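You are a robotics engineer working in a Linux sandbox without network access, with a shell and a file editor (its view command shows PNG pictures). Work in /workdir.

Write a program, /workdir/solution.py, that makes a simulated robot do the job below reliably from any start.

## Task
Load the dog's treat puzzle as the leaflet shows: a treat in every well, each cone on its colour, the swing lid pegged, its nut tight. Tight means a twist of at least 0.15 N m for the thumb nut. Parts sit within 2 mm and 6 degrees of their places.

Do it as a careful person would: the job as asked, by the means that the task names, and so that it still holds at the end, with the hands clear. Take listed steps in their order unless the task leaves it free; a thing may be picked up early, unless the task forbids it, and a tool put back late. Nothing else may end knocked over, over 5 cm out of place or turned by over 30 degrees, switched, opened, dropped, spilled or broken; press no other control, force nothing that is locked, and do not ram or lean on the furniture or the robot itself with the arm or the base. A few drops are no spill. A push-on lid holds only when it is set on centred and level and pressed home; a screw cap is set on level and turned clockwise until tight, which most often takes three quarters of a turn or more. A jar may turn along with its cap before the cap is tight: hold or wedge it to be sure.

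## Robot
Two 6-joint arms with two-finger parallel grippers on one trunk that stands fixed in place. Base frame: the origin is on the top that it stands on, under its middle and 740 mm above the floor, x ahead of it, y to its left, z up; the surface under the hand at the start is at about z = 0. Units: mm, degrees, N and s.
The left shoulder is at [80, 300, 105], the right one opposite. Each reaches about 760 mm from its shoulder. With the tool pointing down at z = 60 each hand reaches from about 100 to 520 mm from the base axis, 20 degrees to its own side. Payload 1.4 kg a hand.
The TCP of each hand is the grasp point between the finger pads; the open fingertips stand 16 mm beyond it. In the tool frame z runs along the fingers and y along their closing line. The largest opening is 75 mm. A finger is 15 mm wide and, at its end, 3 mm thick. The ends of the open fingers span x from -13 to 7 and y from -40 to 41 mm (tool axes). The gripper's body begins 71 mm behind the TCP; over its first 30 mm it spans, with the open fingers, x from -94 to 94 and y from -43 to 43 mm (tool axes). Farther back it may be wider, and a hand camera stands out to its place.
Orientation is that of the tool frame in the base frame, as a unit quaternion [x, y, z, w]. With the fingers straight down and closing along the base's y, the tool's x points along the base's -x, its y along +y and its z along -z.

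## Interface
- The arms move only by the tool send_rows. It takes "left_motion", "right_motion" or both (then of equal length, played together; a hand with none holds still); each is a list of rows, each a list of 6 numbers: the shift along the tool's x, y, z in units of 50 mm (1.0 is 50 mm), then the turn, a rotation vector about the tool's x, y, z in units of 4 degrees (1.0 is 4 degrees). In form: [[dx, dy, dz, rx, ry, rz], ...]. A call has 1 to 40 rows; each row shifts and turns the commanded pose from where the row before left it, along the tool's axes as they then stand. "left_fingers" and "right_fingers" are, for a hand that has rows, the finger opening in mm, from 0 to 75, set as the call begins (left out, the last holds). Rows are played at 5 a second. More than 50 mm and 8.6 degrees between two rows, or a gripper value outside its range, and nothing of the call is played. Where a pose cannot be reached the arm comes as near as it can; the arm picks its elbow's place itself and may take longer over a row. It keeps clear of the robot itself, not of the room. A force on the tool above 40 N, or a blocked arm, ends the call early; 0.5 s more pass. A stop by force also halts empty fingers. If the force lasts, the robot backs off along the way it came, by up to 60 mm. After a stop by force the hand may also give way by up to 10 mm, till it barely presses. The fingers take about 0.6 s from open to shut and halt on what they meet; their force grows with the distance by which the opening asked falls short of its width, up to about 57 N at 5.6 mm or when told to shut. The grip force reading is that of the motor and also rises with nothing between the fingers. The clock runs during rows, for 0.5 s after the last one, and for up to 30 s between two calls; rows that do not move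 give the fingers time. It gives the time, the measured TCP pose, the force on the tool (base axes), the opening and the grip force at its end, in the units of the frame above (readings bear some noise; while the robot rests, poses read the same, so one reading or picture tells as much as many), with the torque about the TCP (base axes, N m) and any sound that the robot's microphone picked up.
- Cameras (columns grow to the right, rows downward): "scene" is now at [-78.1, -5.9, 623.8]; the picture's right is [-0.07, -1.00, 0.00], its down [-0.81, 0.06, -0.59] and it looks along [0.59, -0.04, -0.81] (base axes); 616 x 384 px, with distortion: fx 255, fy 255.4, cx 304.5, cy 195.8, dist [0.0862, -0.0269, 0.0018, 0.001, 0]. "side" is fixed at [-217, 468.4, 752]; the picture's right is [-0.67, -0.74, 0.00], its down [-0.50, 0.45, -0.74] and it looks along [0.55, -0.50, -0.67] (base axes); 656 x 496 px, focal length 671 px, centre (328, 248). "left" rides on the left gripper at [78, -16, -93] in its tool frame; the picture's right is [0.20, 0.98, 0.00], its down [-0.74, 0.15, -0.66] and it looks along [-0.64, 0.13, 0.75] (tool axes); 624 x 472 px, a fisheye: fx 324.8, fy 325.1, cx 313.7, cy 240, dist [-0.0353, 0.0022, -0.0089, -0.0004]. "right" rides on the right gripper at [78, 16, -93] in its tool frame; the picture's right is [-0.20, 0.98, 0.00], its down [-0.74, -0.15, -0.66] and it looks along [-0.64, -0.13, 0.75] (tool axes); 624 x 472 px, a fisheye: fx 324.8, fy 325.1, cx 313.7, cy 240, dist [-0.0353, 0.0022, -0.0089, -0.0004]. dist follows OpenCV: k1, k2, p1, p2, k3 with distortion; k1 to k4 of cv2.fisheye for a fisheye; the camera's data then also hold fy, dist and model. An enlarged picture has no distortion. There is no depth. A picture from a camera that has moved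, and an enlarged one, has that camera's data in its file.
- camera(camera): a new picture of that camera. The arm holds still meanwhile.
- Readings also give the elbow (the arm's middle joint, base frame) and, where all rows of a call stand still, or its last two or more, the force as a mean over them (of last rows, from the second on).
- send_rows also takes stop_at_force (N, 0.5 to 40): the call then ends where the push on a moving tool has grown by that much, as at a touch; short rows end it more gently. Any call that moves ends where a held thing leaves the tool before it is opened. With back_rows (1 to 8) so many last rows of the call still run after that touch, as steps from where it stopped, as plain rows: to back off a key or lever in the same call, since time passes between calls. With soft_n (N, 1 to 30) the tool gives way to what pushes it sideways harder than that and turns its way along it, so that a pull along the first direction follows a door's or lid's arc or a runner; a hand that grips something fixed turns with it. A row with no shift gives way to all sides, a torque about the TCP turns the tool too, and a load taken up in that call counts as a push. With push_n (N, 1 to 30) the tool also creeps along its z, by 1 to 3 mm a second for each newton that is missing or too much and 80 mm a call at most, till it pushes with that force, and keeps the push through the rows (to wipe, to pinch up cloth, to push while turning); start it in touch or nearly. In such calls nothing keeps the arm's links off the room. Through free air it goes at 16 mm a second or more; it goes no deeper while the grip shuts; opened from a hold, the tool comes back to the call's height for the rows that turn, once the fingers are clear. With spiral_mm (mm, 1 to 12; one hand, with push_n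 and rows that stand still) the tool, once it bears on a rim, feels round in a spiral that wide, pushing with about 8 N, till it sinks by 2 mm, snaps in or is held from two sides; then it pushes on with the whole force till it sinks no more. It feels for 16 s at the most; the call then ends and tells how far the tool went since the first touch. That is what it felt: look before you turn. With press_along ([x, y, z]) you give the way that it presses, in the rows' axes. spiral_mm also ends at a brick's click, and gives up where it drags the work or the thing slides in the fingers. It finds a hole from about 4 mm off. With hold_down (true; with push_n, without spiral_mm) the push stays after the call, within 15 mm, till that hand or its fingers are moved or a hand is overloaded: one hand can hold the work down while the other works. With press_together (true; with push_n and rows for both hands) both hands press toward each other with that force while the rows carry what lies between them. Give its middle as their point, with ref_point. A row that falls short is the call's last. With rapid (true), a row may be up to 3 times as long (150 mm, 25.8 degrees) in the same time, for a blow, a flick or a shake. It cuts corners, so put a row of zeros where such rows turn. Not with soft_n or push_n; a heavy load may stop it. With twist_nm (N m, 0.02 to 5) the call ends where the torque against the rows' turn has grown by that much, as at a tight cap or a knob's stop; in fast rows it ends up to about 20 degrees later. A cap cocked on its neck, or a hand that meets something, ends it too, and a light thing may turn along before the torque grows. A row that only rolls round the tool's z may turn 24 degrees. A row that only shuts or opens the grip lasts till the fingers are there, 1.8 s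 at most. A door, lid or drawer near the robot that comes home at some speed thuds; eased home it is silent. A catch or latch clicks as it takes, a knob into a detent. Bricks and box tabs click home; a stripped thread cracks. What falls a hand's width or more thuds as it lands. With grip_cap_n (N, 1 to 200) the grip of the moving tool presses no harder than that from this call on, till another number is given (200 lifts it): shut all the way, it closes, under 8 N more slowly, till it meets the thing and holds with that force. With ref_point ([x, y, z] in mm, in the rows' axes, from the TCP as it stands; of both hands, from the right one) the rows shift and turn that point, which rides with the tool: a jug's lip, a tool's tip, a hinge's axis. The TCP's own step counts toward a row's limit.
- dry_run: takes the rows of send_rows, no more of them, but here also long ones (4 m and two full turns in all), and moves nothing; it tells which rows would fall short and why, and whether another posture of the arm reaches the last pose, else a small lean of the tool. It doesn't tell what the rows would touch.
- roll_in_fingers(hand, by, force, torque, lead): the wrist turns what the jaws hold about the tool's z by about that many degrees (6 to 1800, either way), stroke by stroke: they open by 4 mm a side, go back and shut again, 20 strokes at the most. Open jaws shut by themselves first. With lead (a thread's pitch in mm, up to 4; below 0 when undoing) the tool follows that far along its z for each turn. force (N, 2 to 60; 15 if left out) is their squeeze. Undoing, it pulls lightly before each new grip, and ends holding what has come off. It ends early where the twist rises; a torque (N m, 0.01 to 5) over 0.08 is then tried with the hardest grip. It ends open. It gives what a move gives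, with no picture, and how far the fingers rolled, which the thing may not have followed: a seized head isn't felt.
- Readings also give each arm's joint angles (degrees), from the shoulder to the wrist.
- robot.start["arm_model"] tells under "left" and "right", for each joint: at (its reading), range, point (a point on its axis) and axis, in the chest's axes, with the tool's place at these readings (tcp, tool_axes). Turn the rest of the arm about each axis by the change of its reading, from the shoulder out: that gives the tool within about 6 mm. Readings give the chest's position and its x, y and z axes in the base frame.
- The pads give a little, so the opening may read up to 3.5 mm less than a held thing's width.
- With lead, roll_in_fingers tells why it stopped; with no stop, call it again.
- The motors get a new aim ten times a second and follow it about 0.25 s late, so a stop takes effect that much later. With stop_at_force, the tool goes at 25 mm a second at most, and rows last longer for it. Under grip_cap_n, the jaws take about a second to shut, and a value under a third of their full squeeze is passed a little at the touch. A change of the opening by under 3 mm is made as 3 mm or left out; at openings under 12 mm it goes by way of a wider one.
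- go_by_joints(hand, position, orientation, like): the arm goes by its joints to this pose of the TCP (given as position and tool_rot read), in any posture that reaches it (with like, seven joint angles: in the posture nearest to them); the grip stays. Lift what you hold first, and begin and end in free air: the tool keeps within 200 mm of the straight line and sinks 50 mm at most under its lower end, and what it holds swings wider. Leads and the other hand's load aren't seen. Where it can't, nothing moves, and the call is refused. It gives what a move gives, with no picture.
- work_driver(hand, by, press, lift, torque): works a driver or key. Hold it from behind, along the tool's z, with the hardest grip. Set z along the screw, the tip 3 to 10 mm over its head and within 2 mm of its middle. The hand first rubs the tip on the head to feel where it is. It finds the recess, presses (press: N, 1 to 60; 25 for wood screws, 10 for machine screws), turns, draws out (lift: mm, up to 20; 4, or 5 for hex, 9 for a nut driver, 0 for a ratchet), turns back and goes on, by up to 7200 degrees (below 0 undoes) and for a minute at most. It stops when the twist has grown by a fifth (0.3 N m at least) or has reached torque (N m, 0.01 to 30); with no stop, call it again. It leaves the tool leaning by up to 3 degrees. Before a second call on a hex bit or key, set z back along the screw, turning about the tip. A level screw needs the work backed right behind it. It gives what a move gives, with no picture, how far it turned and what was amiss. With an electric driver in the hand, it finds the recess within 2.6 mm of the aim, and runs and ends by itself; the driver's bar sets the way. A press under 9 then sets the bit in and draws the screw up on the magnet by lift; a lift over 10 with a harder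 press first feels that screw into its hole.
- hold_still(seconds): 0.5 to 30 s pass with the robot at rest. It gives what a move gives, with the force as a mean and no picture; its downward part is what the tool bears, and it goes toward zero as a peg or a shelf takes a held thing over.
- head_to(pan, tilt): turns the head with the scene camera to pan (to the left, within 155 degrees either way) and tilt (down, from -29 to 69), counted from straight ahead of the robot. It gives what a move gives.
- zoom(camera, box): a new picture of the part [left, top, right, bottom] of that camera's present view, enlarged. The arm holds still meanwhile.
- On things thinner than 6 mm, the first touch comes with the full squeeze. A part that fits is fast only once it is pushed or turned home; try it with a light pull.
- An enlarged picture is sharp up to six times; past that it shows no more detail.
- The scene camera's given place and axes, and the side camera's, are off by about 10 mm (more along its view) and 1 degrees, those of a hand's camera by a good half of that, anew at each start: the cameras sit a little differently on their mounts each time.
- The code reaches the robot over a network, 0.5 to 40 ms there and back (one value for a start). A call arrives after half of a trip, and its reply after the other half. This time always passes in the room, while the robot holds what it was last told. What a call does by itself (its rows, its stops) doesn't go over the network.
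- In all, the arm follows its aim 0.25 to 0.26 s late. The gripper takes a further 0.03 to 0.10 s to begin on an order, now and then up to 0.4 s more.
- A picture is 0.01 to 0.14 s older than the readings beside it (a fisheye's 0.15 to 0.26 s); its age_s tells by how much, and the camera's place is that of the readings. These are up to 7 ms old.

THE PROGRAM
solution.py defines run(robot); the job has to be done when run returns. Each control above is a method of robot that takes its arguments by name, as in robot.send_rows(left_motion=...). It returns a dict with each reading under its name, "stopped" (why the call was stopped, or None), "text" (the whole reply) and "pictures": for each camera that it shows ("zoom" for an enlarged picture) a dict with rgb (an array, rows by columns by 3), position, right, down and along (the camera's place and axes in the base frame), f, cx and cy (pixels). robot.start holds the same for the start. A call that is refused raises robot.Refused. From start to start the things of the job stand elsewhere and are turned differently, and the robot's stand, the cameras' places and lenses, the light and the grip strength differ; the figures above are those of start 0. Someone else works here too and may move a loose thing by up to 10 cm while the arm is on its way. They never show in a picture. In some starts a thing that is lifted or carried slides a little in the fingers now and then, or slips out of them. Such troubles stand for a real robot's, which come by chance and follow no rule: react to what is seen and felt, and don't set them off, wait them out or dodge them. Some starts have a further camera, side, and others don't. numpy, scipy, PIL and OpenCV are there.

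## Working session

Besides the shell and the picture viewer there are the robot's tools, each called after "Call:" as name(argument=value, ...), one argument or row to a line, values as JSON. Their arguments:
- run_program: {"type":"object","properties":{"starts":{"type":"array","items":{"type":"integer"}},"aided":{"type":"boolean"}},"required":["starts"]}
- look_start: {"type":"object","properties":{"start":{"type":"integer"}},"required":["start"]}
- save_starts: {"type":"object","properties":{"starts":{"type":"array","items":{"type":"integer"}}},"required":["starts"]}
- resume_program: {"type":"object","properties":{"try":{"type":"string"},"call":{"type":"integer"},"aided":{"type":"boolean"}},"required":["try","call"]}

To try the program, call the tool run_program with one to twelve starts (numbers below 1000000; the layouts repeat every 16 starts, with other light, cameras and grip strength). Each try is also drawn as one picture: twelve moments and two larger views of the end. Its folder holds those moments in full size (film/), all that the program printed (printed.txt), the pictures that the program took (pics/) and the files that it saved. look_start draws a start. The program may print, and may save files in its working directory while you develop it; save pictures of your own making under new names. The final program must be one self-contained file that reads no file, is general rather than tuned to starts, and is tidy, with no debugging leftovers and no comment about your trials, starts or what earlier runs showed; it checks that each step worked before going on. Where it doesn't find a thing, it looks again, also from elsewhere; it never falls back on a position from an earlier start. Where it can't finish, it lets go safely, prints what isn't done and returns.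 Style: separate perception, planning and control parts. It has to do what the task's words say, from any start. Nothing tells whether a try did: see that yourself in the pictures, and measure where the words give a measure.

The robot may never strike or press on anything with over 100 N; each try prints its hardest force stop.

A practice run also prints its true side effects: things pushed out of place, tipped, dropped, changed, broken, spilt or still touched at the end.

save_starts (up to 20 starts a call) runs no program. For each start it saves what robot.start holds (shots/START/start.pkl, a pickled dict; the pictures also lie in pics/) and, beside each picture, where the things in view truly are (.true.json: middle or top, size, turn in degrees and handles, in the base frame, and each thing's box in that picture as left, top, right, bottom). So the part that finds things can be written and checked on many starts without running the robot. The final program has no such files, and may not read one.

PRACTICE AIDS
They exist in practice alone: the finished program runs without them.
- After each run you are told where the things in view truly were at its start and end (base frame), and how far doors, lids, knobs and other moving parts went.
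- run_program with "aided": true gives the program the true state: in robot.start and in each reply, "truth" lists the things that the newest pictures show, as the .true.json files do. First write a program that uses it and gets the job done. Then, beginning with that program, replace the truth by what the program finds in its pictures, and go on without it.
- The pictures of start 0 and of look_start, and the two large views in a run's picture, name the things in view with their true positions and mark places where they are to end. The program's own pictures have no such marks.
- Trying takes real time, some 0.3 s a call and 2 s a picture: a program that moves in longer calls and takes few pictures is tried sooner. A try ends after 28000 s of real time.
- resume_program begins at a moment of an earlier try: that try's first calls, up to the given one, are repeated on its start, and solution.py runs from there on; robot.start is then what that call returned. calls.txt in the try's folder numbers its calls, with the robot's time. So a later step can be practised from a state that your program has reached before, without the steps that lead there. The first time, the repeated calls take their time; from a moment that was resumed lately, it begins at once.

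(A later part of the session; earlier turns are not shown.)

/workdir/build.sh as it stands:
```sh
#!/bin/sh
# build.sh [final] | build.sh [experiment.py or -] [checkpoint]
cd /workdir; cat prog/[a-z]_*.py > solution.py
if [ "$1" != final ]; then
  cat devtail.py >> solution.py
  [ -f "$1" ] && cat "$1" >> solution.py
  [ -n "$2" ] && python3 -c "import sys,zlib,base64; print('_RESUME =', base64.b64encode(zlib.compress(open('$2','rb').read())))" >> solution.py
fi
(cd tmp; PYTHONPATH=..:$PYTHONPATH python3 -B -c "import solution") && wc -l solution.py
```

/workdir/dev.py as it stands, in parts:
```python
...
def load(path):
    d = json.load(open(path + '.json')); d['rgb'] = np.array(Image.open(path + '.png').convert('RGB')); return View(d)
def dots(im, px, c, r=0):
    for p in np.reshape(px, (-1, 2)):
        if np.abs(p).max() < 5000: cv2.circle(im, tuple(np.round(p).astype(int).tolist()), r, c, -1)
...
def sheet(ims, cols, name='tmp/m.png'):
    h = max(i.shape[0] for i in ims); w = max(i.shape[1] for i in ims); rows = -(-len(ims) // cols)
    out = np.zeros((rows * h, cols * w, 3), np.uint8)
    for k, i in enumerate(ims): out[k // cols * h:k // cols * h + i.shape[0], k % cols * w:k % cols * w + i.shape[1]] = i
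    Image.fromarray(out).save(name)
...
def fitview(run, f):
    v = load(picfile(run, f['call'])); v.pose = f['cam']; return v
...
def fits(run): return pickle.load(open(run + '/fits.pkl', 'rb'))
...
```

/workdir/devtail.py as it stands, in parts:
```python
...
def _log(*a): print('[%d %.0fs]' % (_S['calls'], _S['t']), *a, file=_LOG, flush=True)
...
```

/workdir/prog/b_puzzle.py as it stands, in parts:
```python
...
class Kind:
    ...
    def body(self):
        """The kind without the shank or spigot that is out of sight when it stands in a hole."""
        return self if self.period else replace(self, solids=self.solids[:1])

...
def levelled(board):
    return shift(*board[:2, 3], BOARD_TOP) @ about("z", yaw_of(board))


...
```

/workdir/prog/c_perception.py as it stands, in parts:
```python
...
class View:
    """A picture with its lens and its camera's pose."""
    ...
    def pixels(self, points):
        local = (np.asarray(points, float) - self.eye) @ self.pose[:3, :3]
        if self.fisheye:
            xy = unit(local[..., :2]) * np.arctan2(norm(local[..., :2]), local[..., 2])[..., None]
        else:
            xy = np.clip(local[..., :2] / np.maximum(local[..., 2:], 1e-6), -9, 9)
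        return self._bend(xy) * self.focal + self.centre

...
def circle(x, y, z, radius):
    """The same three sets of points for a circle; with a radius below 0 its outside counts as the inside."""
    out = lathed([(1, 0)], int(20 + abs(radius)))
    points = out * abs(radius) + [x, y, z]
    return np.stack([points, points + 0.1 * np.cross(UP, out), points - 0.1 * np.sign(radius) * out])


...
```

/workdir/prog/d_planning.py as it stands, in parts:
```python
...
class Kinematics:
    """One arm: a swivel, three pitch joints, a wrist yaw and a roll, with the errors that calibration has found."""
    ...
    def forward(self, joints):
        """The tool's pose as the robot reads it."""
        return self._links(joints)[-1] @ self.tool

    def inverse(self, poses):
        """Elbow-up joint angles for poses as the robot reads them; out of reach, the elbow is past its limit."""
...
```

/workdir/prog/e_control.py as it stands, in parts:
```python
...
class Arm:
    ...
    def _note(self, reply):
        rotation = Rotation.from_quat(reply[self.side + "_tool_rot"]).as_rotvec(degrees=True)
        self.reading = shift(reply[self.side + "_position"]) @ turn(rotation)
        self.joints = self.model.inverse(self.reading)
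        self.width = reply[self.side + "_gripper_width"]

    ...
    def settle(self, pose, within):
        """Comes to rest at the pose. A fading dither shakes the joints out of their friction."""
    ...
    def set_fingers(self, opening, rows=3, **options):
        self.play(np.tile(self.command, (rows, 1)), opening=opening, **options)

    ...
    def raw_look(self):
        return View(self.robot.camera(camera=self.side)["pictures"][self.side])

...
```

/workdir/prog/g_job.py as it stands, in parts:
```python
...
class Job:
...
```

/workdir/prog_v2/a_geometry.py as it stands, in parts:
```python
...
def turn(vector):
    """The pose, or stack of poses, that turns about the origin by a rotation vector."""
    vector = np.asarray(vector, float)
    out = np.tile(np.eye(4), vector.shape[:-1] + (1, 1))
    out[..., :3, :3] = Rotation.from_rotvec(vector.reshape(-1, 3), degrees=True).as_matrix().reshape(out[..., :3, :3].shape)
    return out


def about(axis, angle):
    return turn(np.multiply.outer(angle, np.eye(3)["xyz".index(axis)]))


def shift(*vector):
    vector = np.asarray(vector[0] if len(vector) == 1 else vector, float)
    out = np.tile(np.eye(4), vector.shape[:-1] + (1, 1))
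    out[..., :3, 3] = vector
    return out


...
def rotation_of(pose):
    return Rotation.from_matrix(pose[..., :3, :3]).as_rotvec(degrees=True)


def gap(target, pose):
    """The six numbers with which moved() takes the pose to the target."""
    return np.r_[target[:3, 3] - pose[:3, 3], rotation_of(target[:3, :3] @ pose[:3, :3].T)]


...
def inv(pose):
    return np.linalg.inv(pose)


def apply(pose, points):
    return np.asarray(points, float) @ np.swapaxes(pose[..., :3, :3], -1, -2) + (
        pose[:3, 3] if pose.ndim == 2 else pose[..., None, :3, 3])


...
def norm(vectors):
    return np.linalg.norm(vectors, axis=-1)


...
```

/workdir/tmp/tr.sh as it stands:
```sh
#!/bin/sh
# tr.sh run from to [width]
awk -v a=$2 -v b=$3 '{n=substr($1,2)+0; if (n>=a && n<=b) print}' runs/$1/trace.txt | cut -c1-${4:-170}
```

```bash
cd /workdir; cat tmp/s2.py; tmp/tr.sh 028_start17 470 720 150 | grep -v -E "locate_held|locate_board|settle"; echo; tmp/tr.sh 028_start19 270 560 150 | grep -v -E "locate_held|locate_board|settle"
```

```text
exec(open('dev.py').read())
ims=[]
for a in sys.argv[1:]:
    run,c,kind,*n=a.split(':'); run='runs/'+run; G=[f for f in fits(run) if f['call']==int(c) and f['kind']==kind.replace('_',' ')]
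    f=G[int(n[0])] if n else max(G,key=lambda f:f['share']*f['edges']**.5)
    ims.append(overlay(run,f,620,crop=kind not in('board','swing_lid')))
sheet(ims,3)
[479 819s] lower left 34.5 [-0.7  0.6]
[480 836s] send_rows | left joints allow a turn about the tool's z of: [70.0, -170.0] the left tool went since the first touch: [-0.3, 0.1, 0.4]
[481 837s] lower left 33.2 [-0.2  1.6]
[482 854s] send_rows | left joints allow a turn about the tool's z of: [70.0, -170.0] the left tool went since the first touch: [0.0, 0.2, -0.1]
[483 855s] lower left 33.2 [ 0.  -0.4]
[483 855s] SETBACK the swing lid does not go into its place
[493 870s] lower left 1.5 [0.1 1.2]
[506 881s] survey swing lid(111,4|0.0) peg(318,-228|0.9) peg(317,-290|0.7) spacer(352,-127|0.0) thumb nut(224,-209|0.5|L89) red cone(442,-459|4.0) red
[506 881s] plan_move ==== left swing lid from [110.9   3.9   0. ] to (0.0, 36.0) cost 1.5
[509 890s] locate_resting swing lid q=0.78/196/2 [-0.8 -3.4 -0.6 -0.1  0.  -0.1] at [110.1   0.5  -0.6] lean 0
[515 899s] locate_resting swing lid q=0.86/219/2 [ 0.8 -1.3 -0.1 -0.1  0.   0.2] at [110.9  -0.8  -0.7] lean 0
[517 902s] lower left 0.1 [-0.   0.6]
[518 904s] grip width 44.5 hold [ 1.4 -0.  19. ] tilt 5 q [ 83.  15. 110.  49.  91.  -8.]
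[559 967s] lower left 18.0 [ 0.4 -0.6]
[560 970s] send_rows | left joints allow a turn about the tool's z of: [70.0, -170.0] the left tool went since the first touch: [-0.1, -0.3, -17.1] st
[561 971s] lower left 1.1 [0.3 0.4]
[565 976s] locate_placed swing lid q=0.89/220/1 [-0.6  0.2 -0.  -0.   0.  -0.2]
[565 976s] inspect True
[565 976s] plan_move ==== right peg from [ 317.2 -289.7    4. ] to (90.0, 36.0) cost 5.5
[570 989s] locate_resting peg q=0.95/105/1 [ 0.2 -0.1 -0.5  0.   0.  -0. ] at [ 317.8 -290.2    3.5] lean 0
[576 998s] locate_resting peg q=0.93/102/1 [ 0.5 -0.   0.8 -0.   0.   0. ] at [ 318.3 -290.2    4.3] lean 0
[578 1000s] lower left 0.9 [-0.9  0.5]
[579 1003s] grip width 20.7 hold [12.8  0.  42.3] tilt 20 q [  3.  -7. 130.  41.  90.  -5.]
[585 1009s] lid_offset [-0.2  0.5 -0. ] q=0.96/26/1
[596 1026s] lower left 1.4 [ 0.7 -0.3]
[601 1030s] locate_placed peg q=0.85/93/1 [-0.4 -0.  -0.   0.  -0.   0. ]
[601 1030s] inspect True
[601 1030s] plan_move ==== left peg from [ 318.  -227.7    4. ] to (-90.0, 36.0) cost 14.0
[606 1049s] locate_resting peg q=0.98/107/1 [-0.2  0.1  1.4 -0.  -0.   0. ] at [ 316.7 -228.9    5.4] lean 0
[611 1054s] locate_resting peg q=0.96/104/1 [ 1.2  1.6  1.4 -0.1  0.  -0. ] at [ 317.8 -227.3    6.8] lean 0
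[613 1057s] lower left -2.3 [ 0.8 -0.4]
[614 1059s] grip width 21.4 hold [17.6 -0.1 37. ] tilt 35 q [64. 52. 51. 42. 89. -3.]
[621 1067s] lid_offset [ 0.4  0.9 -0. ] q=1.00/27/1
[648 1112s] lower left 2.4 [-0.8 -1.4]
[653 1117s] locate_placed peg q=0.86/93/1 [-0.7  0.7  0.1  0.  -0.   0. ]
[653 1117s] inspect True
[653 1117s] plan_move ==== left spacer from [ 352.1 -127.4    4. ] to (0.0, 36.0) cost 2.9
[657 1123s] locate_resting spacer q=1.00/120/1 [ 2.6  1.   1.   0.   0.  -0. ] at [ 351.8 -129.1    5. ] lean 0
[662 1129s] locate_resting spacer q=0.89/107/2 [ 0.5  0.6  1.3 -0.1 -0.   0. ] at [ 352.4 -128.5    6.3] lean 0
[664 1131s] lower left -1.4 [-0.5 -0.8]
[665 1134s] grip width 30.3 hold [-2.1  0.  17.8] tilt 10 q [  65.   55.   47.   74.  101. -105.]
[703 1190s] lower left 22.9 [-1.3  1.5]
[704 1207s] send_rows | left joints allow a turn about the tool's z of: [20.0, -220.0] the left tool went since the first touch: [-0.2, 0.6, 0.0]
[705 1208s] lower left 20.6 [-1.4 -0.7]
[706 1225s] send_rows | left joints allow a turn about the tool's z of: [20.0, -220.0] the left tool went since the first touch: [-0.6, 0.0, -0.2]
[707 1226s] lower left 20.4 [-0.9 -1.2]
[707 1226s] SETBACK the spacer does not go into its place

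[271 427s] lower left 0.9 [-0.2 -0.6]
[274 432s] plan_move ==== left swing lid from [110.2   0.7  -0.6] to (0.0, 36.0) cost 1.3
[278 445s] locate_resting swing lid q=0.87/242/2 [-2.2 -4.4  1.  -0.1  0.  -0.1] at [108.   -3.8   0.4] lean 0
[283 451s] locate_resting swing lid q=0.87/234/2 [ 1.6 -0.2 -0.5 -0.1  0.1  0.2] at [109.6  -4.   -0.1] lean 0
[285 454s] lower left 1.3 [-0.  -0.5]
[286 456s] grip width 44.6 hold [-0.5 -0.  19.8] tilt 0 q [ 83.  20. 103.  53.  92.  -7.]
[327 524s] lower left 34.7 [-0.4 -0. ]
[328 541s] send_rows | left joints allow a turn about the tool's z of: [60.0, -170.0] the left tool went since the first touch: [-0.8, -0.8, 0.1]
[329 542s] lower left 32.7 [-1.8 -1.6]
[330 559s] send_rows | left joints allow a turn about the tool's z of: [60.0, -180.0] the left tool went since the first touch: [-0.6, 0.2, -0.2]
[331 560s] lower left 32.5 [ 0.1 -0.2]
[331 560s] SETBACK the swing lid does not go into its place
[366 606s] lower left 35.5 [-0.8 -0.2]
[367 624s] send_rows | left joints allow a turn about the tool's z of: [60.0, -170.0] the left tool went since the first touch: [0.1, -0.2, 0.3]
[368 625s] lower left 33.1 [-1.3 -1.5]
[369 642s] send_rows | left joints allow a turn about the tool's z of: [60.0, -180.0] the left tool went since the first touch: [-0.7, 0.1, -0.2]
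[370 643s] lower left 33.1 [1.2 1.3]
[370 643s] SETBACK the swing lid does not go into its place
[410 706s] lower left 35.4 [-0.1 -0.1]
[411 722s] send_rows | left joints allow a turn about the tool's z of: [60.0, -170.0] the left tool went since the first touch: [-0.2, -0.3, 0.3]
[412 724s] lower left 33.2 [-0.9 -1. ]
[413 740s] send_rows | left joints allow a turn about the tool's z of: [60.0, -180.0] the left tool went since the first touch: [-0.6, 0.1, -0.3]
[414 742s] lower left 33.0 [1.1 0.9]
[414 742s] SETBACK the swing lid does not go into its place
[425 760s] lower left 2.8 [-0.  -0.1]
[438 771s] survey swing lid(110,2|0.0) thumb nut(196,-63|0.0) spacer(25,367|1.0|L89) peg(302,-268|0.0) peg(301,-207|0.0) spacer(334,-106|0.0) red cone
[438 771s] plan_move ==== left swing lid from [110.4   1.7   0. ] to (0.0, 36.0) cost 1.3
[441 780s] locate_resting swing lid q=0.87/235/2 [-1.5 -2.7  0.3  0.   0.   0. ] at [108.9  -1.    0.3] lean 0
[446 786s] locate_resting swing lid q=0.88/236/2 [ 0.8 -0.8 -0.6 -0.1  0.1  0. ] at [109.7  -1.8  -0.2] lean 0
[448 789s] lower left 1.2 [-0.2 -1.1]
[449 791s] grip width 44.6 hold [-1.1 -0.  19.7] tilt 0 q [ 83.  20. 104.  53.  92.  -8.]
[488 852s] lower left 34.2 [0.2 1. ]
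[489 869s] send_rows | left joints allow a turn about the tool's z of: [60.0, -170.0] the left tool went since the first touch: [-0.2, 0.1, -0.1]
[490 870s] lower left 32.1 [-0.4 -0.1]
[491 887s] send_rows | left joints allow a turn about the tool's z of: [60.0, -180.0] the left tool went since the first touch: [-0.2, -0.1, 0.1]
[492 889s] lower left 32.3 [-0.6 -0.3]
[492 889s] SETBACK the swing lid does not go into its place
[530 942s] lower left 34.9 [-0.5  0.2]
[531 959s] send_rows | left joints allow a turn about the tool's z of: [60.0, -170.0] the left tool went since the first touch: [0.0, -0.1, 0.2]
[532 960s] lower left 33.4 [-1.2 -1.4]
[533 977s] send_rows | left joints allow a turn about the tool's z of: [60.0, -180.0] the left tool went since the first touch: [-0.5, 0.1, -0.2]
[534 978s] lower left 33.5 [0.5 0.5]
[534 978s] SETBACK the swing lid does not go into its place
```

```bash
cd /workdir && ls runs/028_start17/pics | sed -n '1,6p'; ls runs/028_start17/pics | grep -E "^(385|386|387|389)"; cat dev.py
```

```text
000_left.json
000_left.png
000_right.json
000_right.png
000_scene.json
000_scene.png
386_left.json
386_left.png
import zlib, glob, json, pickle, sys, time
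from PIL import Image
for _f in sorted(glob.glob('/workdir/prog/[a-z]_*.py')): exec(compile(open(_f).read(), _f, 'exec'))
np.set_printoptions(precision=2, suppress=True, linewidth=170)
def load(path):
    d = json.load(open(path + '.json')); d['rgb'] = np.array(Image.open(path + '.png').convert('RGB')); return View(d)
def dots(im, px, c, r=0):
    for p in np.reshape(px, (-1, 2)):
        if np.abs(p).max() < 5000: cv2.circle(im, tuple(np.round(p).astype(int).tolist()), r, c, -1)
def rect(T, size, n=40):
    t = np.linspace(-1, 1, n); o = np.ones(n)
    return apply(T, np.c_[np.r_[t, t, o, -o] * size[0] / 2, np.r_[o, -o, t, t] * size[1] / 2, np.zeros(4 * n)])
def sheet(ims, cols, name='tmp/m.png'):
    h = max(i.shape[0] for i in ims); w = max(i.shape[1] for i in ims); rows = -(-len(ims) // cols)
    out = np.zeros((rows * h, cols * w, 3), np.uint8)
    for k, i in enumerate(ims): out[k // cols * h:k // cols * h + i.shape[0], k % cols * w:k % cols * w + i.shape[1]] = i
    Image.fromarray(out).save(name)
NAMES = {'round dog treat': 'treat', 'locking peg': 'peg', 'spacer ring': 'spacer', 'red hiding cone': 'red cone', 'green hiding cone': 'green cone', 'yellow hiding cone': 'yellow cone'}
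KIND = {k.name: k for k in PARTS + (BOARD,)}
def fitview(run, f):
    v = load(picfile(run, f['call'])); v.pose = f['cam']; return v
def picfile(run, call):
    C = [int(l.split()[0]) for l in open(run + '/calls.txt') if l.split()[-1] in ('camera', 'zoom')]
    P = sorted((p[:-4] for p in glob.glob(run + '/pics/*.png') if '/000_' not in p), key=lambda p: int(p.split('/')[-1].split('_')[0]))
    return P[C[-len(P):].index(call)]
def fithidden(v, f): return None if f['hidden'] is None else np.unpackbits(np.frombuffer(zlib.decompress(f['hidden']),np.uint8))[:v.size.prod()].reshape(v.size[::-1]) > 0
def overlay(run, f, size=400, pose=None, crop=True):
    v = fitview(run, f); k = KIND[f['kind']]; k = replace(k, solids=k.solids[:f.get('nsolids', 9)]); pose = f['pose'] if pose is None else pose; hid = fithidden(v, f)
    pts = [circle(*c[:4])[0] for c in k.circles] + ([outline(v, pose, k.solids)[0]] if k.solids else [])
    px = v.pixels(apply(pose, np.vstack(pts))); im = np.clip(255 * (v.image / 255) ** .8, 0, 255).astype(np.uint8)
    c = np.clip((px.min(0) + px.max(0)) / 2, 0, v.size); h = min(max(np.ptp(px, axis=0).max() * .85, 30), 312) if crop else 312
    if not crop: c = v.size / 2
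    s = size / (2 * h); M = np.float32([[s, 0, size / 2 - s * c[0]], [0, s, size / 2 - s * c[1]]])
    im = cv2.warpAffine(im, M, (size, size), flags=cv2.INTER_CUBIC)
    if hid is not None:
        m = cv2.warpAffine(np.uint8(hid), M, (size, size)); im[(m > 0) & (cv2.erode(m, np.ones((3, 3))) == 0)] = (90, 90, 0)
    found, n = match_edges(v, k, pose, 3, hid)
    dots(im, (px - c) * s + size / 2, (255, 255, 255)); dots(im, (found[:, 3:5] - c) * s + size / 2, (0, 255, 0), 1)
    cv2.putText(im, '%d %s %.2f' % (f['call'], f['kind'], f['share']), (4, 14), 0, .45, (255, 255, 0), 1); return im
def fits(run): return pickle.load(open(run + '/fits.pkl', 'rb'))
def show(run, calls, cols=4, size=380, kind=None, crop=True):
    F = fits(run); ims = []
    for c in calls:
        c_f = [f for f in F if f['call'] == c and (kind is None or f['kind'] == kind)]
        c_f = [f for f in c_f if f['kind'] == c_f[-1]['kind']]
        ims.append(overlay(run, max(c_f, key=lambda f: f['share'] * f['edges']), size, crop=crop))
    sheet(ims, cols)
```

```bash
cd /workdir && tmp/tr.sh 028_start19 318 327 120; PYTHONPATH=.:$PYTHONPATH python3 tmp/s2.py 028_start17:385:swing_lid 028_start17:386:board 028_start19:324:swing_lid 028_start19:325:board 028_start17:398:swing_lid 028_start17:399:board
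```

```text
[318 511s] settle [-0.1  0.5 -0.5  0.1  0.2 -0. ] trim [ 0.1 -1.   1.1 -0.3  0.1 -0.3]
[319 511s] locate_held swing lid q=0.88/202/7 [ 0.2 -0.1  0.1  0.3  0.2  0. ]
[320 511s] locate_board q=0.92/345/1 [-0.3 -0.1  0.7 -0.2 -0.1 -0. ]
[323 521s] settle [-0.5  0.4 -0.9  0.1  0.1  0. ] trim [ 0.  -1.2  1.2 -0.6  0.1 -0.3]
[324 521s] locate_held swing lid q=0.86/199/7 [-0.1  0.2 -0.2  0.2 -0.1 -0.1]
[325 521s] locate_board q=0.93/349/1 [-0.3 -0.5  0.6 -0.2 -0.1 -0.1]
[327 524s] lower left 34.7 [-0.4 -0. ]
```

View /workdir/tmp/m.png

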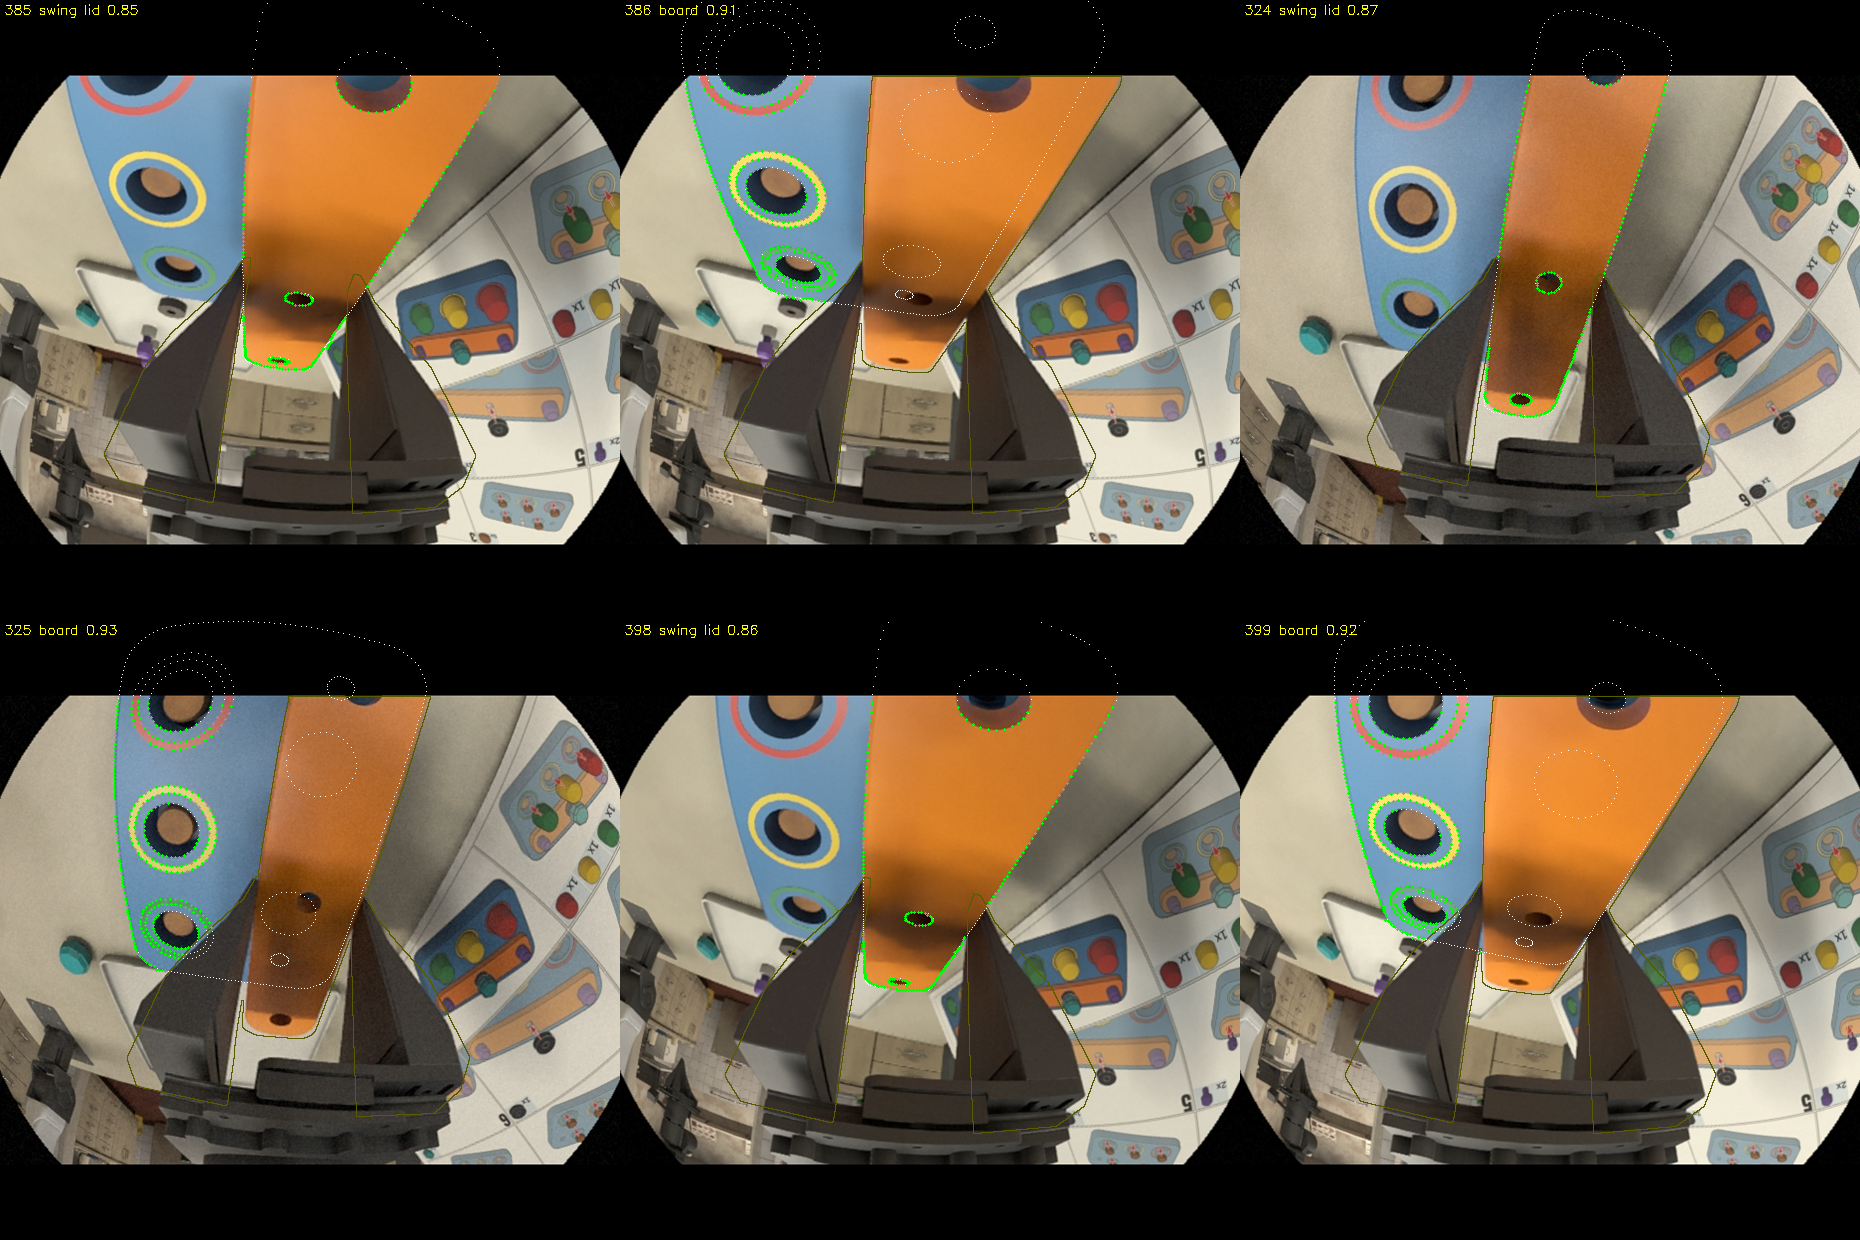

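```bash
cd /workdir && cat > tmp/t20.py <<'EOF'
exec(open('dev.py').read())
ims=[]
for run,c in [('028_start17',385),('028_start19',324),('028_start19',320),('028_start17',432)]:
    run='runs/'+run; F=fits(run)
    L=[f for f in F if f['kind']=='swing lid' and f['call'] in (c,c-1)]; B=[f for f in F if f['kind']=='board' and f['call'] in (c+1,c)]
    l=L[0]; b=B[-1]
    print(run,c,[ (round(f['share'],2), gap(f['pose'],l['pose']).round(1).tolist()) for f in L[:3]])
    rel=inv(b['pose'])@l['pose']; print(' lid in board', rel[:3,3], rotation_of(rel), 'board', b['pose'][:3,3], rotation_of(b['pose']@inv(levelled(b['pose']))))
    v=fitview(run,b); px=v.pixels(apply(l['pose'],[0,0,11])); s=8; h=35
    M=np.float32([[s,0,s*(h-px[0])],[0,s,s*(h-px[1])]])
    im=cv2.warpAffine(np.clip(255*(v.image/255)**.55,0,255).astype(np.uint8),M,(2*h*s,)*2,flags=cv2.INTER_CUBIC)
    T=lambda p:(v.pixels(p)-px+h)*s
    dots(im,T(apply(l['pose'],circle(0,0,11,5.6)[0])),(255,255,255),1); dots(im,T(apply(l['pose'],circle(0,0,0,5.6)[0])),(0,255,255),1)
    dots(im,T(apply(b['pose'],circle(0,36,33,5)[0])),(0,255,0),1); ims.append(im)
sheet(ims,4)
EOF
PYTHONPATH=.:$PYTHONPATH python3 tmp/t20.py; for s in 16 18 20 21 22 23 26; do echo $s; grep -A60 "swing lid from" runs/028_start$s/trace.txt | grep -E "grip|lower left|went since|placed swing" | cut -c1-130 | sed -n 2,5p; done
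```

```text
runs/028_start17 385 [(np.float64(0.85), [0.0, 0.0, 0.0, 0.0, 0.0, 0.0]), (np.float64(0.85), [-0.0, 0.0, 0.0, -0.0, 0.1, 0.0]), (np.float64(0.85), [-0.0, -0.0, 0.0, -0.0, 0.0, 0.0])]
 lid in board [-0.71 37.36 37.62] [  -0.13    0.25 -179.97] board [387.72  80.11  32.89] [-0.15 -0.08  0.  ]
runs/028_start19 324 [(np.float64(0.86), [0.0, 0.0, 0.0, 0.0, 0.0, 0.0]), (np.float64(0.87), [-0.1, 0.1, 0.2, 0.1, 0.7, 0.0]), (np.float64(0.87), [-0.1, 0.1, 0.2, 0.1, 0.7, 0.0])]
 lid in board [ 1.45 38.07 38.86] [   0.35   -0.09 -179.85] board [362.41  87.34  32.56] [-0.18 -0.1   0.  ]
runs/028_start19 320 [(np.float64(0.88), [0.0, 0.0, 0.0, 0.0, 0.0, 0.0]), (np.float64(0.87), [-0.2, 0.2, 0.3, 0.1, 1.1, 0.0]), (np.float64(0.87), [-0.2, 0.2, 0.3, 0.1, 1.1, 0.0])]
 lid in board [ 1.92 37.44 38.35] [  -0.19   -0.15 -179.99] board [362.7   87.83  32.71] [-0.16 -0.09  0.  ]
runs/028_start17 432 [(np.float64(0.84), [0.0, 0.0, 0.0, 0.0, 0.0, 0.0]), (np.float64(0.84), [0.0, -0.0, -0.0, 0.0, -0.0, -0.0]), (np.float64(0.84), [0.0, -0.0, -0.0, 0.0, -0.1, -0.0])]
 lid in board [ 0.16 36.84 37.65] [   0.33   -0.18 -179.94] board [387.92  80.43  32.75] [-0.13 -0.09  0.  ]
16
[287 439s] grip width 44.7 hold [ 0.3 -0.  19. ] tilt 1 q [-19.  18. 106.  51.  91.  77.]
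[308 468s] lower left 1.5 [ 0.1 -0.6]
[312 472s] locate_placed swing lid q=0.86/247/1 [ 0.   0.3 -0.   0.   0.   0. ]
[323 486s] lower left 0.3 [0.2 0.4]
18
[277 460s] grip width 44.8 hold [-0.1 -0.  19.2] tilt 0 q [-10.  18. 107.  52.  88.  78.]
[311 509s] lower left 33.7 [-0.2 -0.9]
[312 520s] send_rows | right joints allow a turn about the tool's z of: [180.0, -60.0] the right tool went since the first touch: 
[313 521s] lower left 17.3 [-0.3  0.1]
20
[237 358s] grip width 44.8 hold [-0.2  0.  19.7] tilt 0 q [  5.  19. 105.  55.  90. -81.]
[254 379s] lower left 17.8 [-0.3 -1.5]
[255 384s] send_rows | right joints allow a turn about the tool's z of: [130.0, -110.0] the right tool went since the first touch:
[256 385s] lower left 0.8 [-0.3 -0.7]
21
[287 444s] grip width 44.8 hold [-0.2  0.  18.6] tilt 0 q [-15.  23. 101.  58.  91.  78.]
[303 463s] lower left 17.4 [-0.5 -0.5]
[304 468s] send_rows | right joints allow a turn about the tool's z of: [80.0, -160.0] the right tool went since the first touch: 
[305 469s] lower left 1.1 [-1.1  0.4]
22
[292 480s] grip width 44.5 hold [ 0.7 -0.  19.3] tilt 0 q [-16.  25.  97.  59.  91.  76.]
[314 508s] lower left 1.0 [-0.4 -0.7]
[318 512s] locate_placed swing lid q=0.87/221/1 [ 0.4  0.  -0.  -0.  -0.   0. ]
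[329 526s] lower left 0.9 [-0.7  0.1]
23
[329 547s] grip width 44.5 hold [ 1.1  0.  19.7] tilt 0 q [  6.  15. 110.  48.  89. -82.]
[350 573s] lower left 1.3 [0.5 0.5]
[354 578s] locate_placed swing lid q=0.93/248/1 [-0.4  0.1 -0.1  0.   0.   0.2]
[365 591s] lower left 1.4 [-0.8  0.1]
26
[248 385s] grip width 44.7 hold [ 1.3  0.  17.9] tilt 5 q [ 17.  25.  96.  55.  84. -62.]
[273 419s] lower left 1.5 [-0.4 -0.9]
[277 424s] locate_placed swing lid q=0.97/249/1 [-0.4  0.4 -0.  -0.   0.  -0. ]
[290 439s] lower left 0.1 [-0.5  0.2]
```

View /workdir/tmp/m.png

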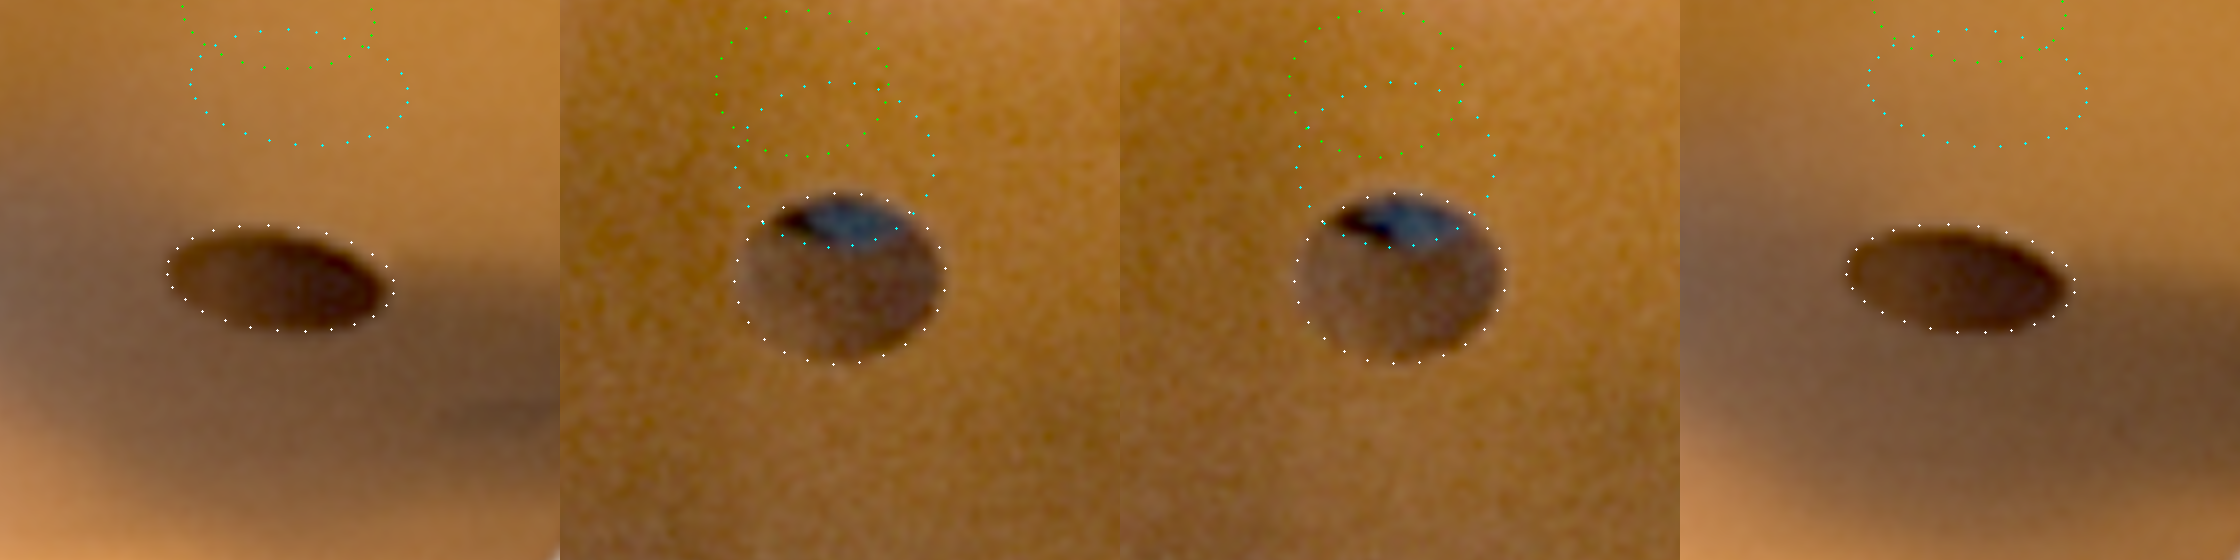

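```bash
cd /workdir && cat > tmp/t21.py <<'EOF'
exec(open('dev.py').read())
run='runs/'+sys.argv[1]; a,z=int(sys.argv[2]),int(sys.argv[3]); kind=sys.argv[4].replace('_',' '); F=fits(run)
for c in range(a,z):
    L=[f for f in F if f['kind']==kind and f['call']==c]; B=[f for f in F if f['kind']=='board' and f['call']==c+1]
    if L and B:
        l=L[0]; b=B[-1]; rel=inv(b['pose'])@l['pose']
        print(c,'in board', rel[:3,3], 'base', l['pose'][:3,3], 'target', apply(b['pose'],[0,36,37.5]), 'cam', l['cam'][:3,3], 'moved', b['cam'][:3,3]-l['cam'][:3,3])
EOF
PYTHONPATH=.:$PYTHONPATH python3 tmp/t21.py 028_start19 290 330 swing_lid; tmp/tr.sh 028_start19 290 327 120 | grep settle; sed -n 318,328p runs/028_start19/calls.txt;  PYTHONPATH=.:$PYTHONPATH python3 tmp/t21.py 028_start17 356 390 swing_lid; PYTHONPATH=.:$PYTHONPATH python3 tmp/t21.py 028_start17 666 704 spacer;  tmp/tr.sh 028_start17 666 704 120 | grep settle
```

```text
292 in board [ 5.14 34.35 61.46] base [397.36  83.86  94.  ] target [399.03  88.94  70.03] cam [379.02 165.11 215.92] moved [ 0.1  -0.12 -0.1 ]
298 in board [ 1.2  37.76 37.89] base [400.05  86.59  70.64] target [398.29  87.79  70.24] cam [384.34 166.17 194.07] moved [-0.  0. -0.]
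301 in board [ 1.07 36.12 37.63] base [398.96  86.81  70.65] target [398.84  87.87  70.51] cam [383.58 165.73 194.15] moved [ 0. -0.  0.]
307 in board [ 1.63 37.63 37.55] base [400.05  86.5   70.28] target [398.42  88.13  70.22] cam [383.43 165.56 193.67] moved [ 0.  -0.1  0. ]
310 in board [ 1.58 36.01 37.09] base [398.93  86.72  70.02] target [398.92  88.3   70.43] cam [381.83 165.34 193.25] moved [-0.  0. -0.]
313 in board [ 1.69 37.39 37.58] base [400.28  86.41  70.1 ] target [398.88  88.1   70.02] cam [382.79 165.68 192.68] moved [ 0. -0.  0.]
319 in board [ 1.92 37.44 38.35] base [400.08  86.05  71.13] target [398.64  87.97  70.27] cam [381.65 164.87 193.79] moved [ 0. -0. -0.]
324 in board [ 1.45 38.07 38.86] base [400.41  85.98  71.49] target [398.34  87.43  70.13] cam [381.3  165.42 193.55] moved [ 0.1 -0.  -0.1]
[297 472s] settle [-0.   0.6 -0.4  0.2 -0.  -0.1] trim [ 0.2 -1.2  0.9 -0.3  0.2 -0.2]
[300 476s] settle [ 0.3 -0.6  0.7 -0.2 -0.1  0.1] trim [ 0.2 -1.2  0.8 -0.2  0.2 -0.1]
[306 490s] settle [-0.2 -0.3  0.5 -0.1 -0.1 -0.2] trim [ 0.2 -1.2  1.2 -0.4  0.2 -0.2]
[309 493s] settle [ 0.6  0.1  0.5 -0.1  0.1 -0.1] trim [ 0.1 -1.2  1.  -0.3  0.1 -0.4]
[312 497s] settle [-0.1  0.5  0.5  0.2 -0.   0.2] trim [ 0.1 -1.1  0.8 -0.1  0.2 -0.2]
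[318 511s] settle [-0.1  0.5 -0.5  0.1  0.2 -0. ] trim [ 0.1 -1.   1.1 -0.3  0.1 -0.3]
[323 521s] settle [-0.5  0.4 -0.9  0.1  0.1  0. ] trim [ 0.  -1.2  1.2 -0.6  0.1 -0.3]
318 511.0 s send_rows
319 511.0 s camera
320 511.3 s camera
321 514.8 s send_rows
322 518.1 s send_rows
323 521.4 s send_rows
324 521.4 s camera
325 521.8 s camera
326 523.0 s send_rows
327 524.4 s send_rows
328 541.1 s send_rows
363 in board [-1.62 37.29 36.7 ] base [424.09  89.4   69.57] target [423.16  87.55  70.37] cam [390.25 197.16 139.3 ] moved [-0.  -0.1  0. ]
367 in board [-0.4  37.65 35.98] base [424.74  88.45  68.68] target [423.21  87.72  70.2 ] cam [390.89 196.64 137.72] moved [-0. -0.  0.]
371 in board [-0.55 37.4  37.81] base [424.55  89.13  70.59] target [423.3   88.3   70.28] cam [390.45 197.15 139.72] moved [-0.  -0.1 -0. ]
375 in board [-0.44 37.64 35.88] base [424.88  88.87  68.63] target [423.36  88.11  70.24] cam [390.79 196.97 137.62] moved [ 0.  0. -0.]
378 in board [-0.81 37.5  36.64] base [424.67  89.22  69.44] target [423.37  88.12  70.3 ] cam [390.67 197.25 138.52] moved [-0.  0.  0.]
381 in board [-0.56 38.18 38.46] base [424.84  88.2   71.3 ] target [422.83  87.21  70.34] cam [389.74 196.09 140.05] moved [-0. -0.  0.]
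385 in board [-0.71 37.36 37.62] base [424.11  88.48  70.54] target [422.92  87.51  70.42] cam [389.35 196.26 139.64] moved [-0.  0.  0.]
671 in board [ 7.61 37.2  61.68] base [425.31  81.66  94.48] target [422.55  88.82  70.29] cam [460.27 127.66 223.35] moved [ 0.  -0.  -0.1]
677 in board [ 0.16 37.96 38.07] base [424.93  88.24  70.88] target [422.98  87.99  70.31] cam [459.29 132.09 201.38] moved [0. 0. 0.]
682 in board [ 1.03 38.68 38.67] base [425.2   87.41  71.58] target [422.36  87.86  70.41] cam [460.16 130.9  202.05] moved [-0. -0.  0.]
686 in board [ 0.6  37.36 37.6 ] base [424.66  87.91  70.48] target [423.21  88.22  70.38] cam [459.2  131.38 201.06] moved [ 0. -0. -0.]
689 in board [ 0.91 38.32 37.13] base [425.38  87.63  69.99] target [422.92  88.04  70.36] cam [459.81 131.08 200.66] moved [0. 0. 0.]
692 in board [ 1.55 37.45 37.95] base [425.03  87.02  70.88] target [423.29  88.23  70.43] cam [460.05 129.48 201.71] moved [ 0. -0. -0.]
695 in board [-0.6  39.42 38.03] base [425.76  88.57  71.01] target [422.53  87.28  70.47] cam [459.12 131.7  202.06] moved [-0.   0.   0.1]
700 in board [ 1.94 37.22 38.15] base [424.74  86.6   70.83] target [423.14  88.24  70.18] cam [459.17 129.35 201.83] moved [0. 0. 0.]
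[676 1149s] settle [ 0.   0.1 -0.3  0.   0.1 -0.1] trim [-0.3 -0.9 -0.3  0.2 -0.8  0.8]
[681 1159s] settle [-0.1  0.5 -0.7  0.2 -0.1 -0.1] trim [-0.2 -1.  -0.2  0.2 -0.9  0.7]
[685 1166s] settle [ 0.4 -0.4  0.4  0.2  0.  -0.1] trim [-0.1 -1.  -0.1  0.2 -0.9  0.6]
[688 1170s] settle [ 0.3  0.1  0.8  0.1 -0.  -0.1] trim [-0.1 -1.  -0.3  0.4 -0.8  0.6]
[691 1173s] settle [ 0.3  0.5  0.1 -0.2 -0.2  0.4] trim [-0.2 -1.1 -0.2  0.2 -0.8  0.8]
[694 1177s] settle [-0.1 -0.8  0.  -0.   0.1 -0.3] trim [-0.2 -1.1 -0.3  0.3 -0.9  0.6]
[699 1187s] settle [-0.1  0.3  0.1  0.  -0.   0.4] trim [-0.2 -1.  -0.3  0.5 -0.8  0.8]
```

```bash
cd /workdir && cat > tmp/t22.py <<'EOF'
exec(open('dev.py').read())
for p in sorted(glob.glob('shots/*/start.pkl'))[:10]:
    s=pickle.load(open(p,'rb')); o=[]
    for side in ('left','right'):
        R=shift(s[side+'_position'])@turn(Rotation.from_quat(s[side+'_tool_rot']).as_rotvec(degrees=True))
        m=inv(R)@View(s['pictures'][side]).pose; k=Kinematics(s,side)
        o+= [m[:3,3], rotation_of(m), norm(gap(k.forward(k.inverse(R)),R)[:3]).round(2)]
    print(p.split('/')[1],*o)
print(s['left_position'], s['left_tool_rot'], {k:v for k,v in s['pictures']['left'].items() if k!='rgb'})
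EOF
PYTHONPATH=.:$PYTHONPATH python3 tmp/t22.py; cat runs/028_start19/pics/324_left.json | head -c 700; ls runs/028_start19
```

```text
0 [ 76.97 -15.95 -93.3 ] [-34.41 -28.    74.77] 0.06 [ 77.44  16.76 -93.53] [-29.51 -36.17  96.85] 0.01
1 [ 78.39 -15.97 -93.46] [-34.44 -28.13  74.59] 0.05 [ 78.17  15.77 -93.57] [-29.52 -36.28  96.77] 0.02
10 [ 76.66 -16.86 -93.52] [-34.38 -28.02  74.63] 0.01 [ 76.62  16.62 -93.47] [-29.49 -36.31  96.77] 0.04
11 [ 78.16 -16.75 -93.21] [-34.31 -27.95  74.71] 0.01 [ 77.56  15.12 -93.28] [-29.47 -36.36  96.66] 0.0
12 [ 78.59 -16.12 -93.33] [-34.35 -27.98  74.72] 0.01 [ 76.86  15.06 -92.05] [-29.45 -36.24  96.76] 0.03
13 [ 77.71 -15.12 -93.2 ] [-34.38 -27.99  74.73] 0.04 [ 78.12  16.67 -93.25] [-29.5  -36.29  96.87] 0.02
14 [ 76.7  -15.88 -93.32] [-34.46 -28.03  74.68] 0.03 [ 76.54  16.67 -93.35] [-29.52 -36.3   96.81] 0.07
15 [ 78.49 -16.57 -93.55] [-34.33 -27.87  74.76] 0.02 [ 77.82  15.35 -93.24] [-29.37 -36.3   96.81] 0.0
2 [ 77.81 -15.45 -93.65] [-34.45 -27.95  74.71] 0.0 [ 78.3   16.36 -93.22] [-29.47 -36.3   96.92] 0.02
3 [ 76.8  -15.72 -93.37] [-34.39 -28.08  74.63] 0.04 [ 77.37  16.72 -93.42] [-29.53 -36.36  96.82] 0.01
[202.7, 519.5, 111.4] [0.002, 1.0, 0.001, -0.003] {'position': array([126.4, 503.9, 205.2]), 'right': array([-0.2 ,  0.98,  0.  ]), 'down': array([0.74, 0.15, 0.65]), 'along': array([ 0.64,  0.13, -0.76]), 'f': 324.8, 'cx': 313.7, 'cy': 240.0, 'fy': 325.1, 'dist': array([-0.04,  0.  , -0.01, -0.  ]), 'model': 'fisheye', 'age_s': 0.161}
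calls.txt
ck_1082.pkl
ck_1104.pkl
ck_116.pkl
ck_1177.pkl
ck_1222.pkl
ck_1267.pkl
ck_1312.pkl
ck_1353.pkl
ck_1394.pkl
ck_150.pkl
ck_196.pkl
ck_248.pkl
ck_274.pkl
ck_438.pkl
ck_599.pkl
ck_62.pkl
ck_661.pkl
ck_718.pkl
ck_753.pkl
ck_799.pkl
ck_825.pkl
ck_89.pkl
ck_995.pkl
film
film.png
fits.pkl
pics
printed.txt
solution.py
trace.txtcat: runs/028_start19/pics/324_left.json: No such file or directory
```

```bash
cd /workdir && cat > exp/e16.py <<'EOF'

def _run(robot):
    job = Job(robot)
    for side, arm in job.body.arms.items():
        _log(side, 'start', arm.mount[:3, 3].round(2).tolist())
    for side, arm in job.body.arms.items():
        def probe(tag):
            v = arm.raw_look(); _log(side, tag, (inv(arm.reading) @ v.pose)[:3, 3].round(2).tolist())
        probe('first')
        arm.set_fingers(75); probe('still')
        p = shift(0, 0, 40) @ arm.pose
        for k in range(4):
            arm.settle(p @ about('z', 20 * k), 5); probe('settled')
        _r = robot.hold_still(seconds=2); arm._note(_r); probe('held')
EOF
./build.sh exp/e16.py
```

```text
1925 solution.py
```

Call:
run_program(
  starts=[19],
)

```text
start 19: the program ran to its end; ended at 6 s after 7 calls; force stops 0; side effects: none; picture: runs/029_start19/film.png
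truly, at the start (base frame, mm): puzzle board middle [370.0, 92.0, 33.0], turned -90.0 degrees; round dog treat middle [314.0, 455.0, 12.0], turned 101.0 degrees; round dog treat middle [175.0, 371.0, 8.0], turned 159.0 degrees; round dog treat middle [215.0, 431.0, 8.0], turned 146.0 degrees; round dog treat middle [318.0, 394.0, 12.0], turned 158.0 degrees; round dog treat middle [344.0, 327.0, 12.0], turned 167.0 degrees; red hiding cone middle [389.0, 493.0, 24.0], turned 4.0 degrees; yellow hiding cone middle [395.0, 423.0, 24.0], turned -128.0 degrees; green hiding cone middle [445.0, 290.0, 24.0], turned -13.0 degrees; swing lid middle [414.0, -181.0, 10.0], turned -89.0 degrees; spacer ring middle [343.0, -103.0, 9.0], turned -89.0 degrees; locking peg middle [310.0, -203.0, 25.0], turned -89.0 degrees; locking peg middle [311.0, -265.0, 25.0], turned -89.0 degrees; thumb nut middle [202.0, -60.0, 11.0], turned -51.0 degrees; treat puzzle parts tray middle [354.0, -182.0, 9.0], turned -89.0 degrees; teal t-shirt middle [184.0, 696.0, 46.0], its own corners (two of the hem, then the upper outer ends) [[141.0, 598.0, 2.0], [160.0, 630.0, 1.0], [224.0, 600.0, 30.0], [209.0, 600.0, 4.0]], the middle of its top edge [205.0, 755.0, 79.0], 13% lying open
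truly, at the end (base frame, mm): puzzle board middle [370.0, 92.0, 33.0], turned -90.0 degrees; round dog treat middle [314.0, 455.0, 12.0], turned 101.0 degrees; round dog treat middle [175.0, 371.0, 8.0], turned 159.0 degrees; round dog treat middle [215.0, 431.0, 8.0], turned 146.0 degrees; round dog treat middle [318.0, 394.0, 12.0], turned 158.0 degrees; round dog treat middle [344.0, 327.0, 12.0], turned 167.0 degrees; red hiding cone middle [389.0, 493.0, 24.0], turned 4.0 degrees; yellow hiding cone middle [395.0, 423.0, 24.0], turned -128.0 degrees; green hiding cone middle [445.0, 290.0, 24.0], turned -13.0 degrees; swing lid middle [414.0, -181.0, 10.0], turned -89.0 degrees; spacer ring middle [343.0, -103.0, 9.0], turned -89.0 degrees; locking peg middle [310.0, -203.0, 25.0], turned -89.0 degrees; locking peg middle [311.0, -265.0, 25.0], turned -89.0 degrees; thumb nut middle [202.0, -60.0, 11.0], turned -51.0 degrees; treat puzzle parts tray middle [354.0, -182.0, 9.0], turned -89.0 degrees; teal t-shirt middle [184.0, 696.0, 46.0], its own corners (two of the hem, then the upper outer ends) [[141.0, 598.0, 2.0], [160.0, 630.0, 1.0], [224.0, 600.0, 30.0], [209.0, 600.0, 4.0]], the middle of its top edge [205.0, 755.0, 79.0], 13% lying open
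tolist()}, **options)
  File "solution.py", line 1832, in call
    r = getattr(s._r, k)(**kw); _S['calls'] += 1; _S['t'] = r.get('time_s', _S['t'])
           ~~~~~~~~~~~~^^
Refused: row 1 steps farther than a row can; nothing moved
```

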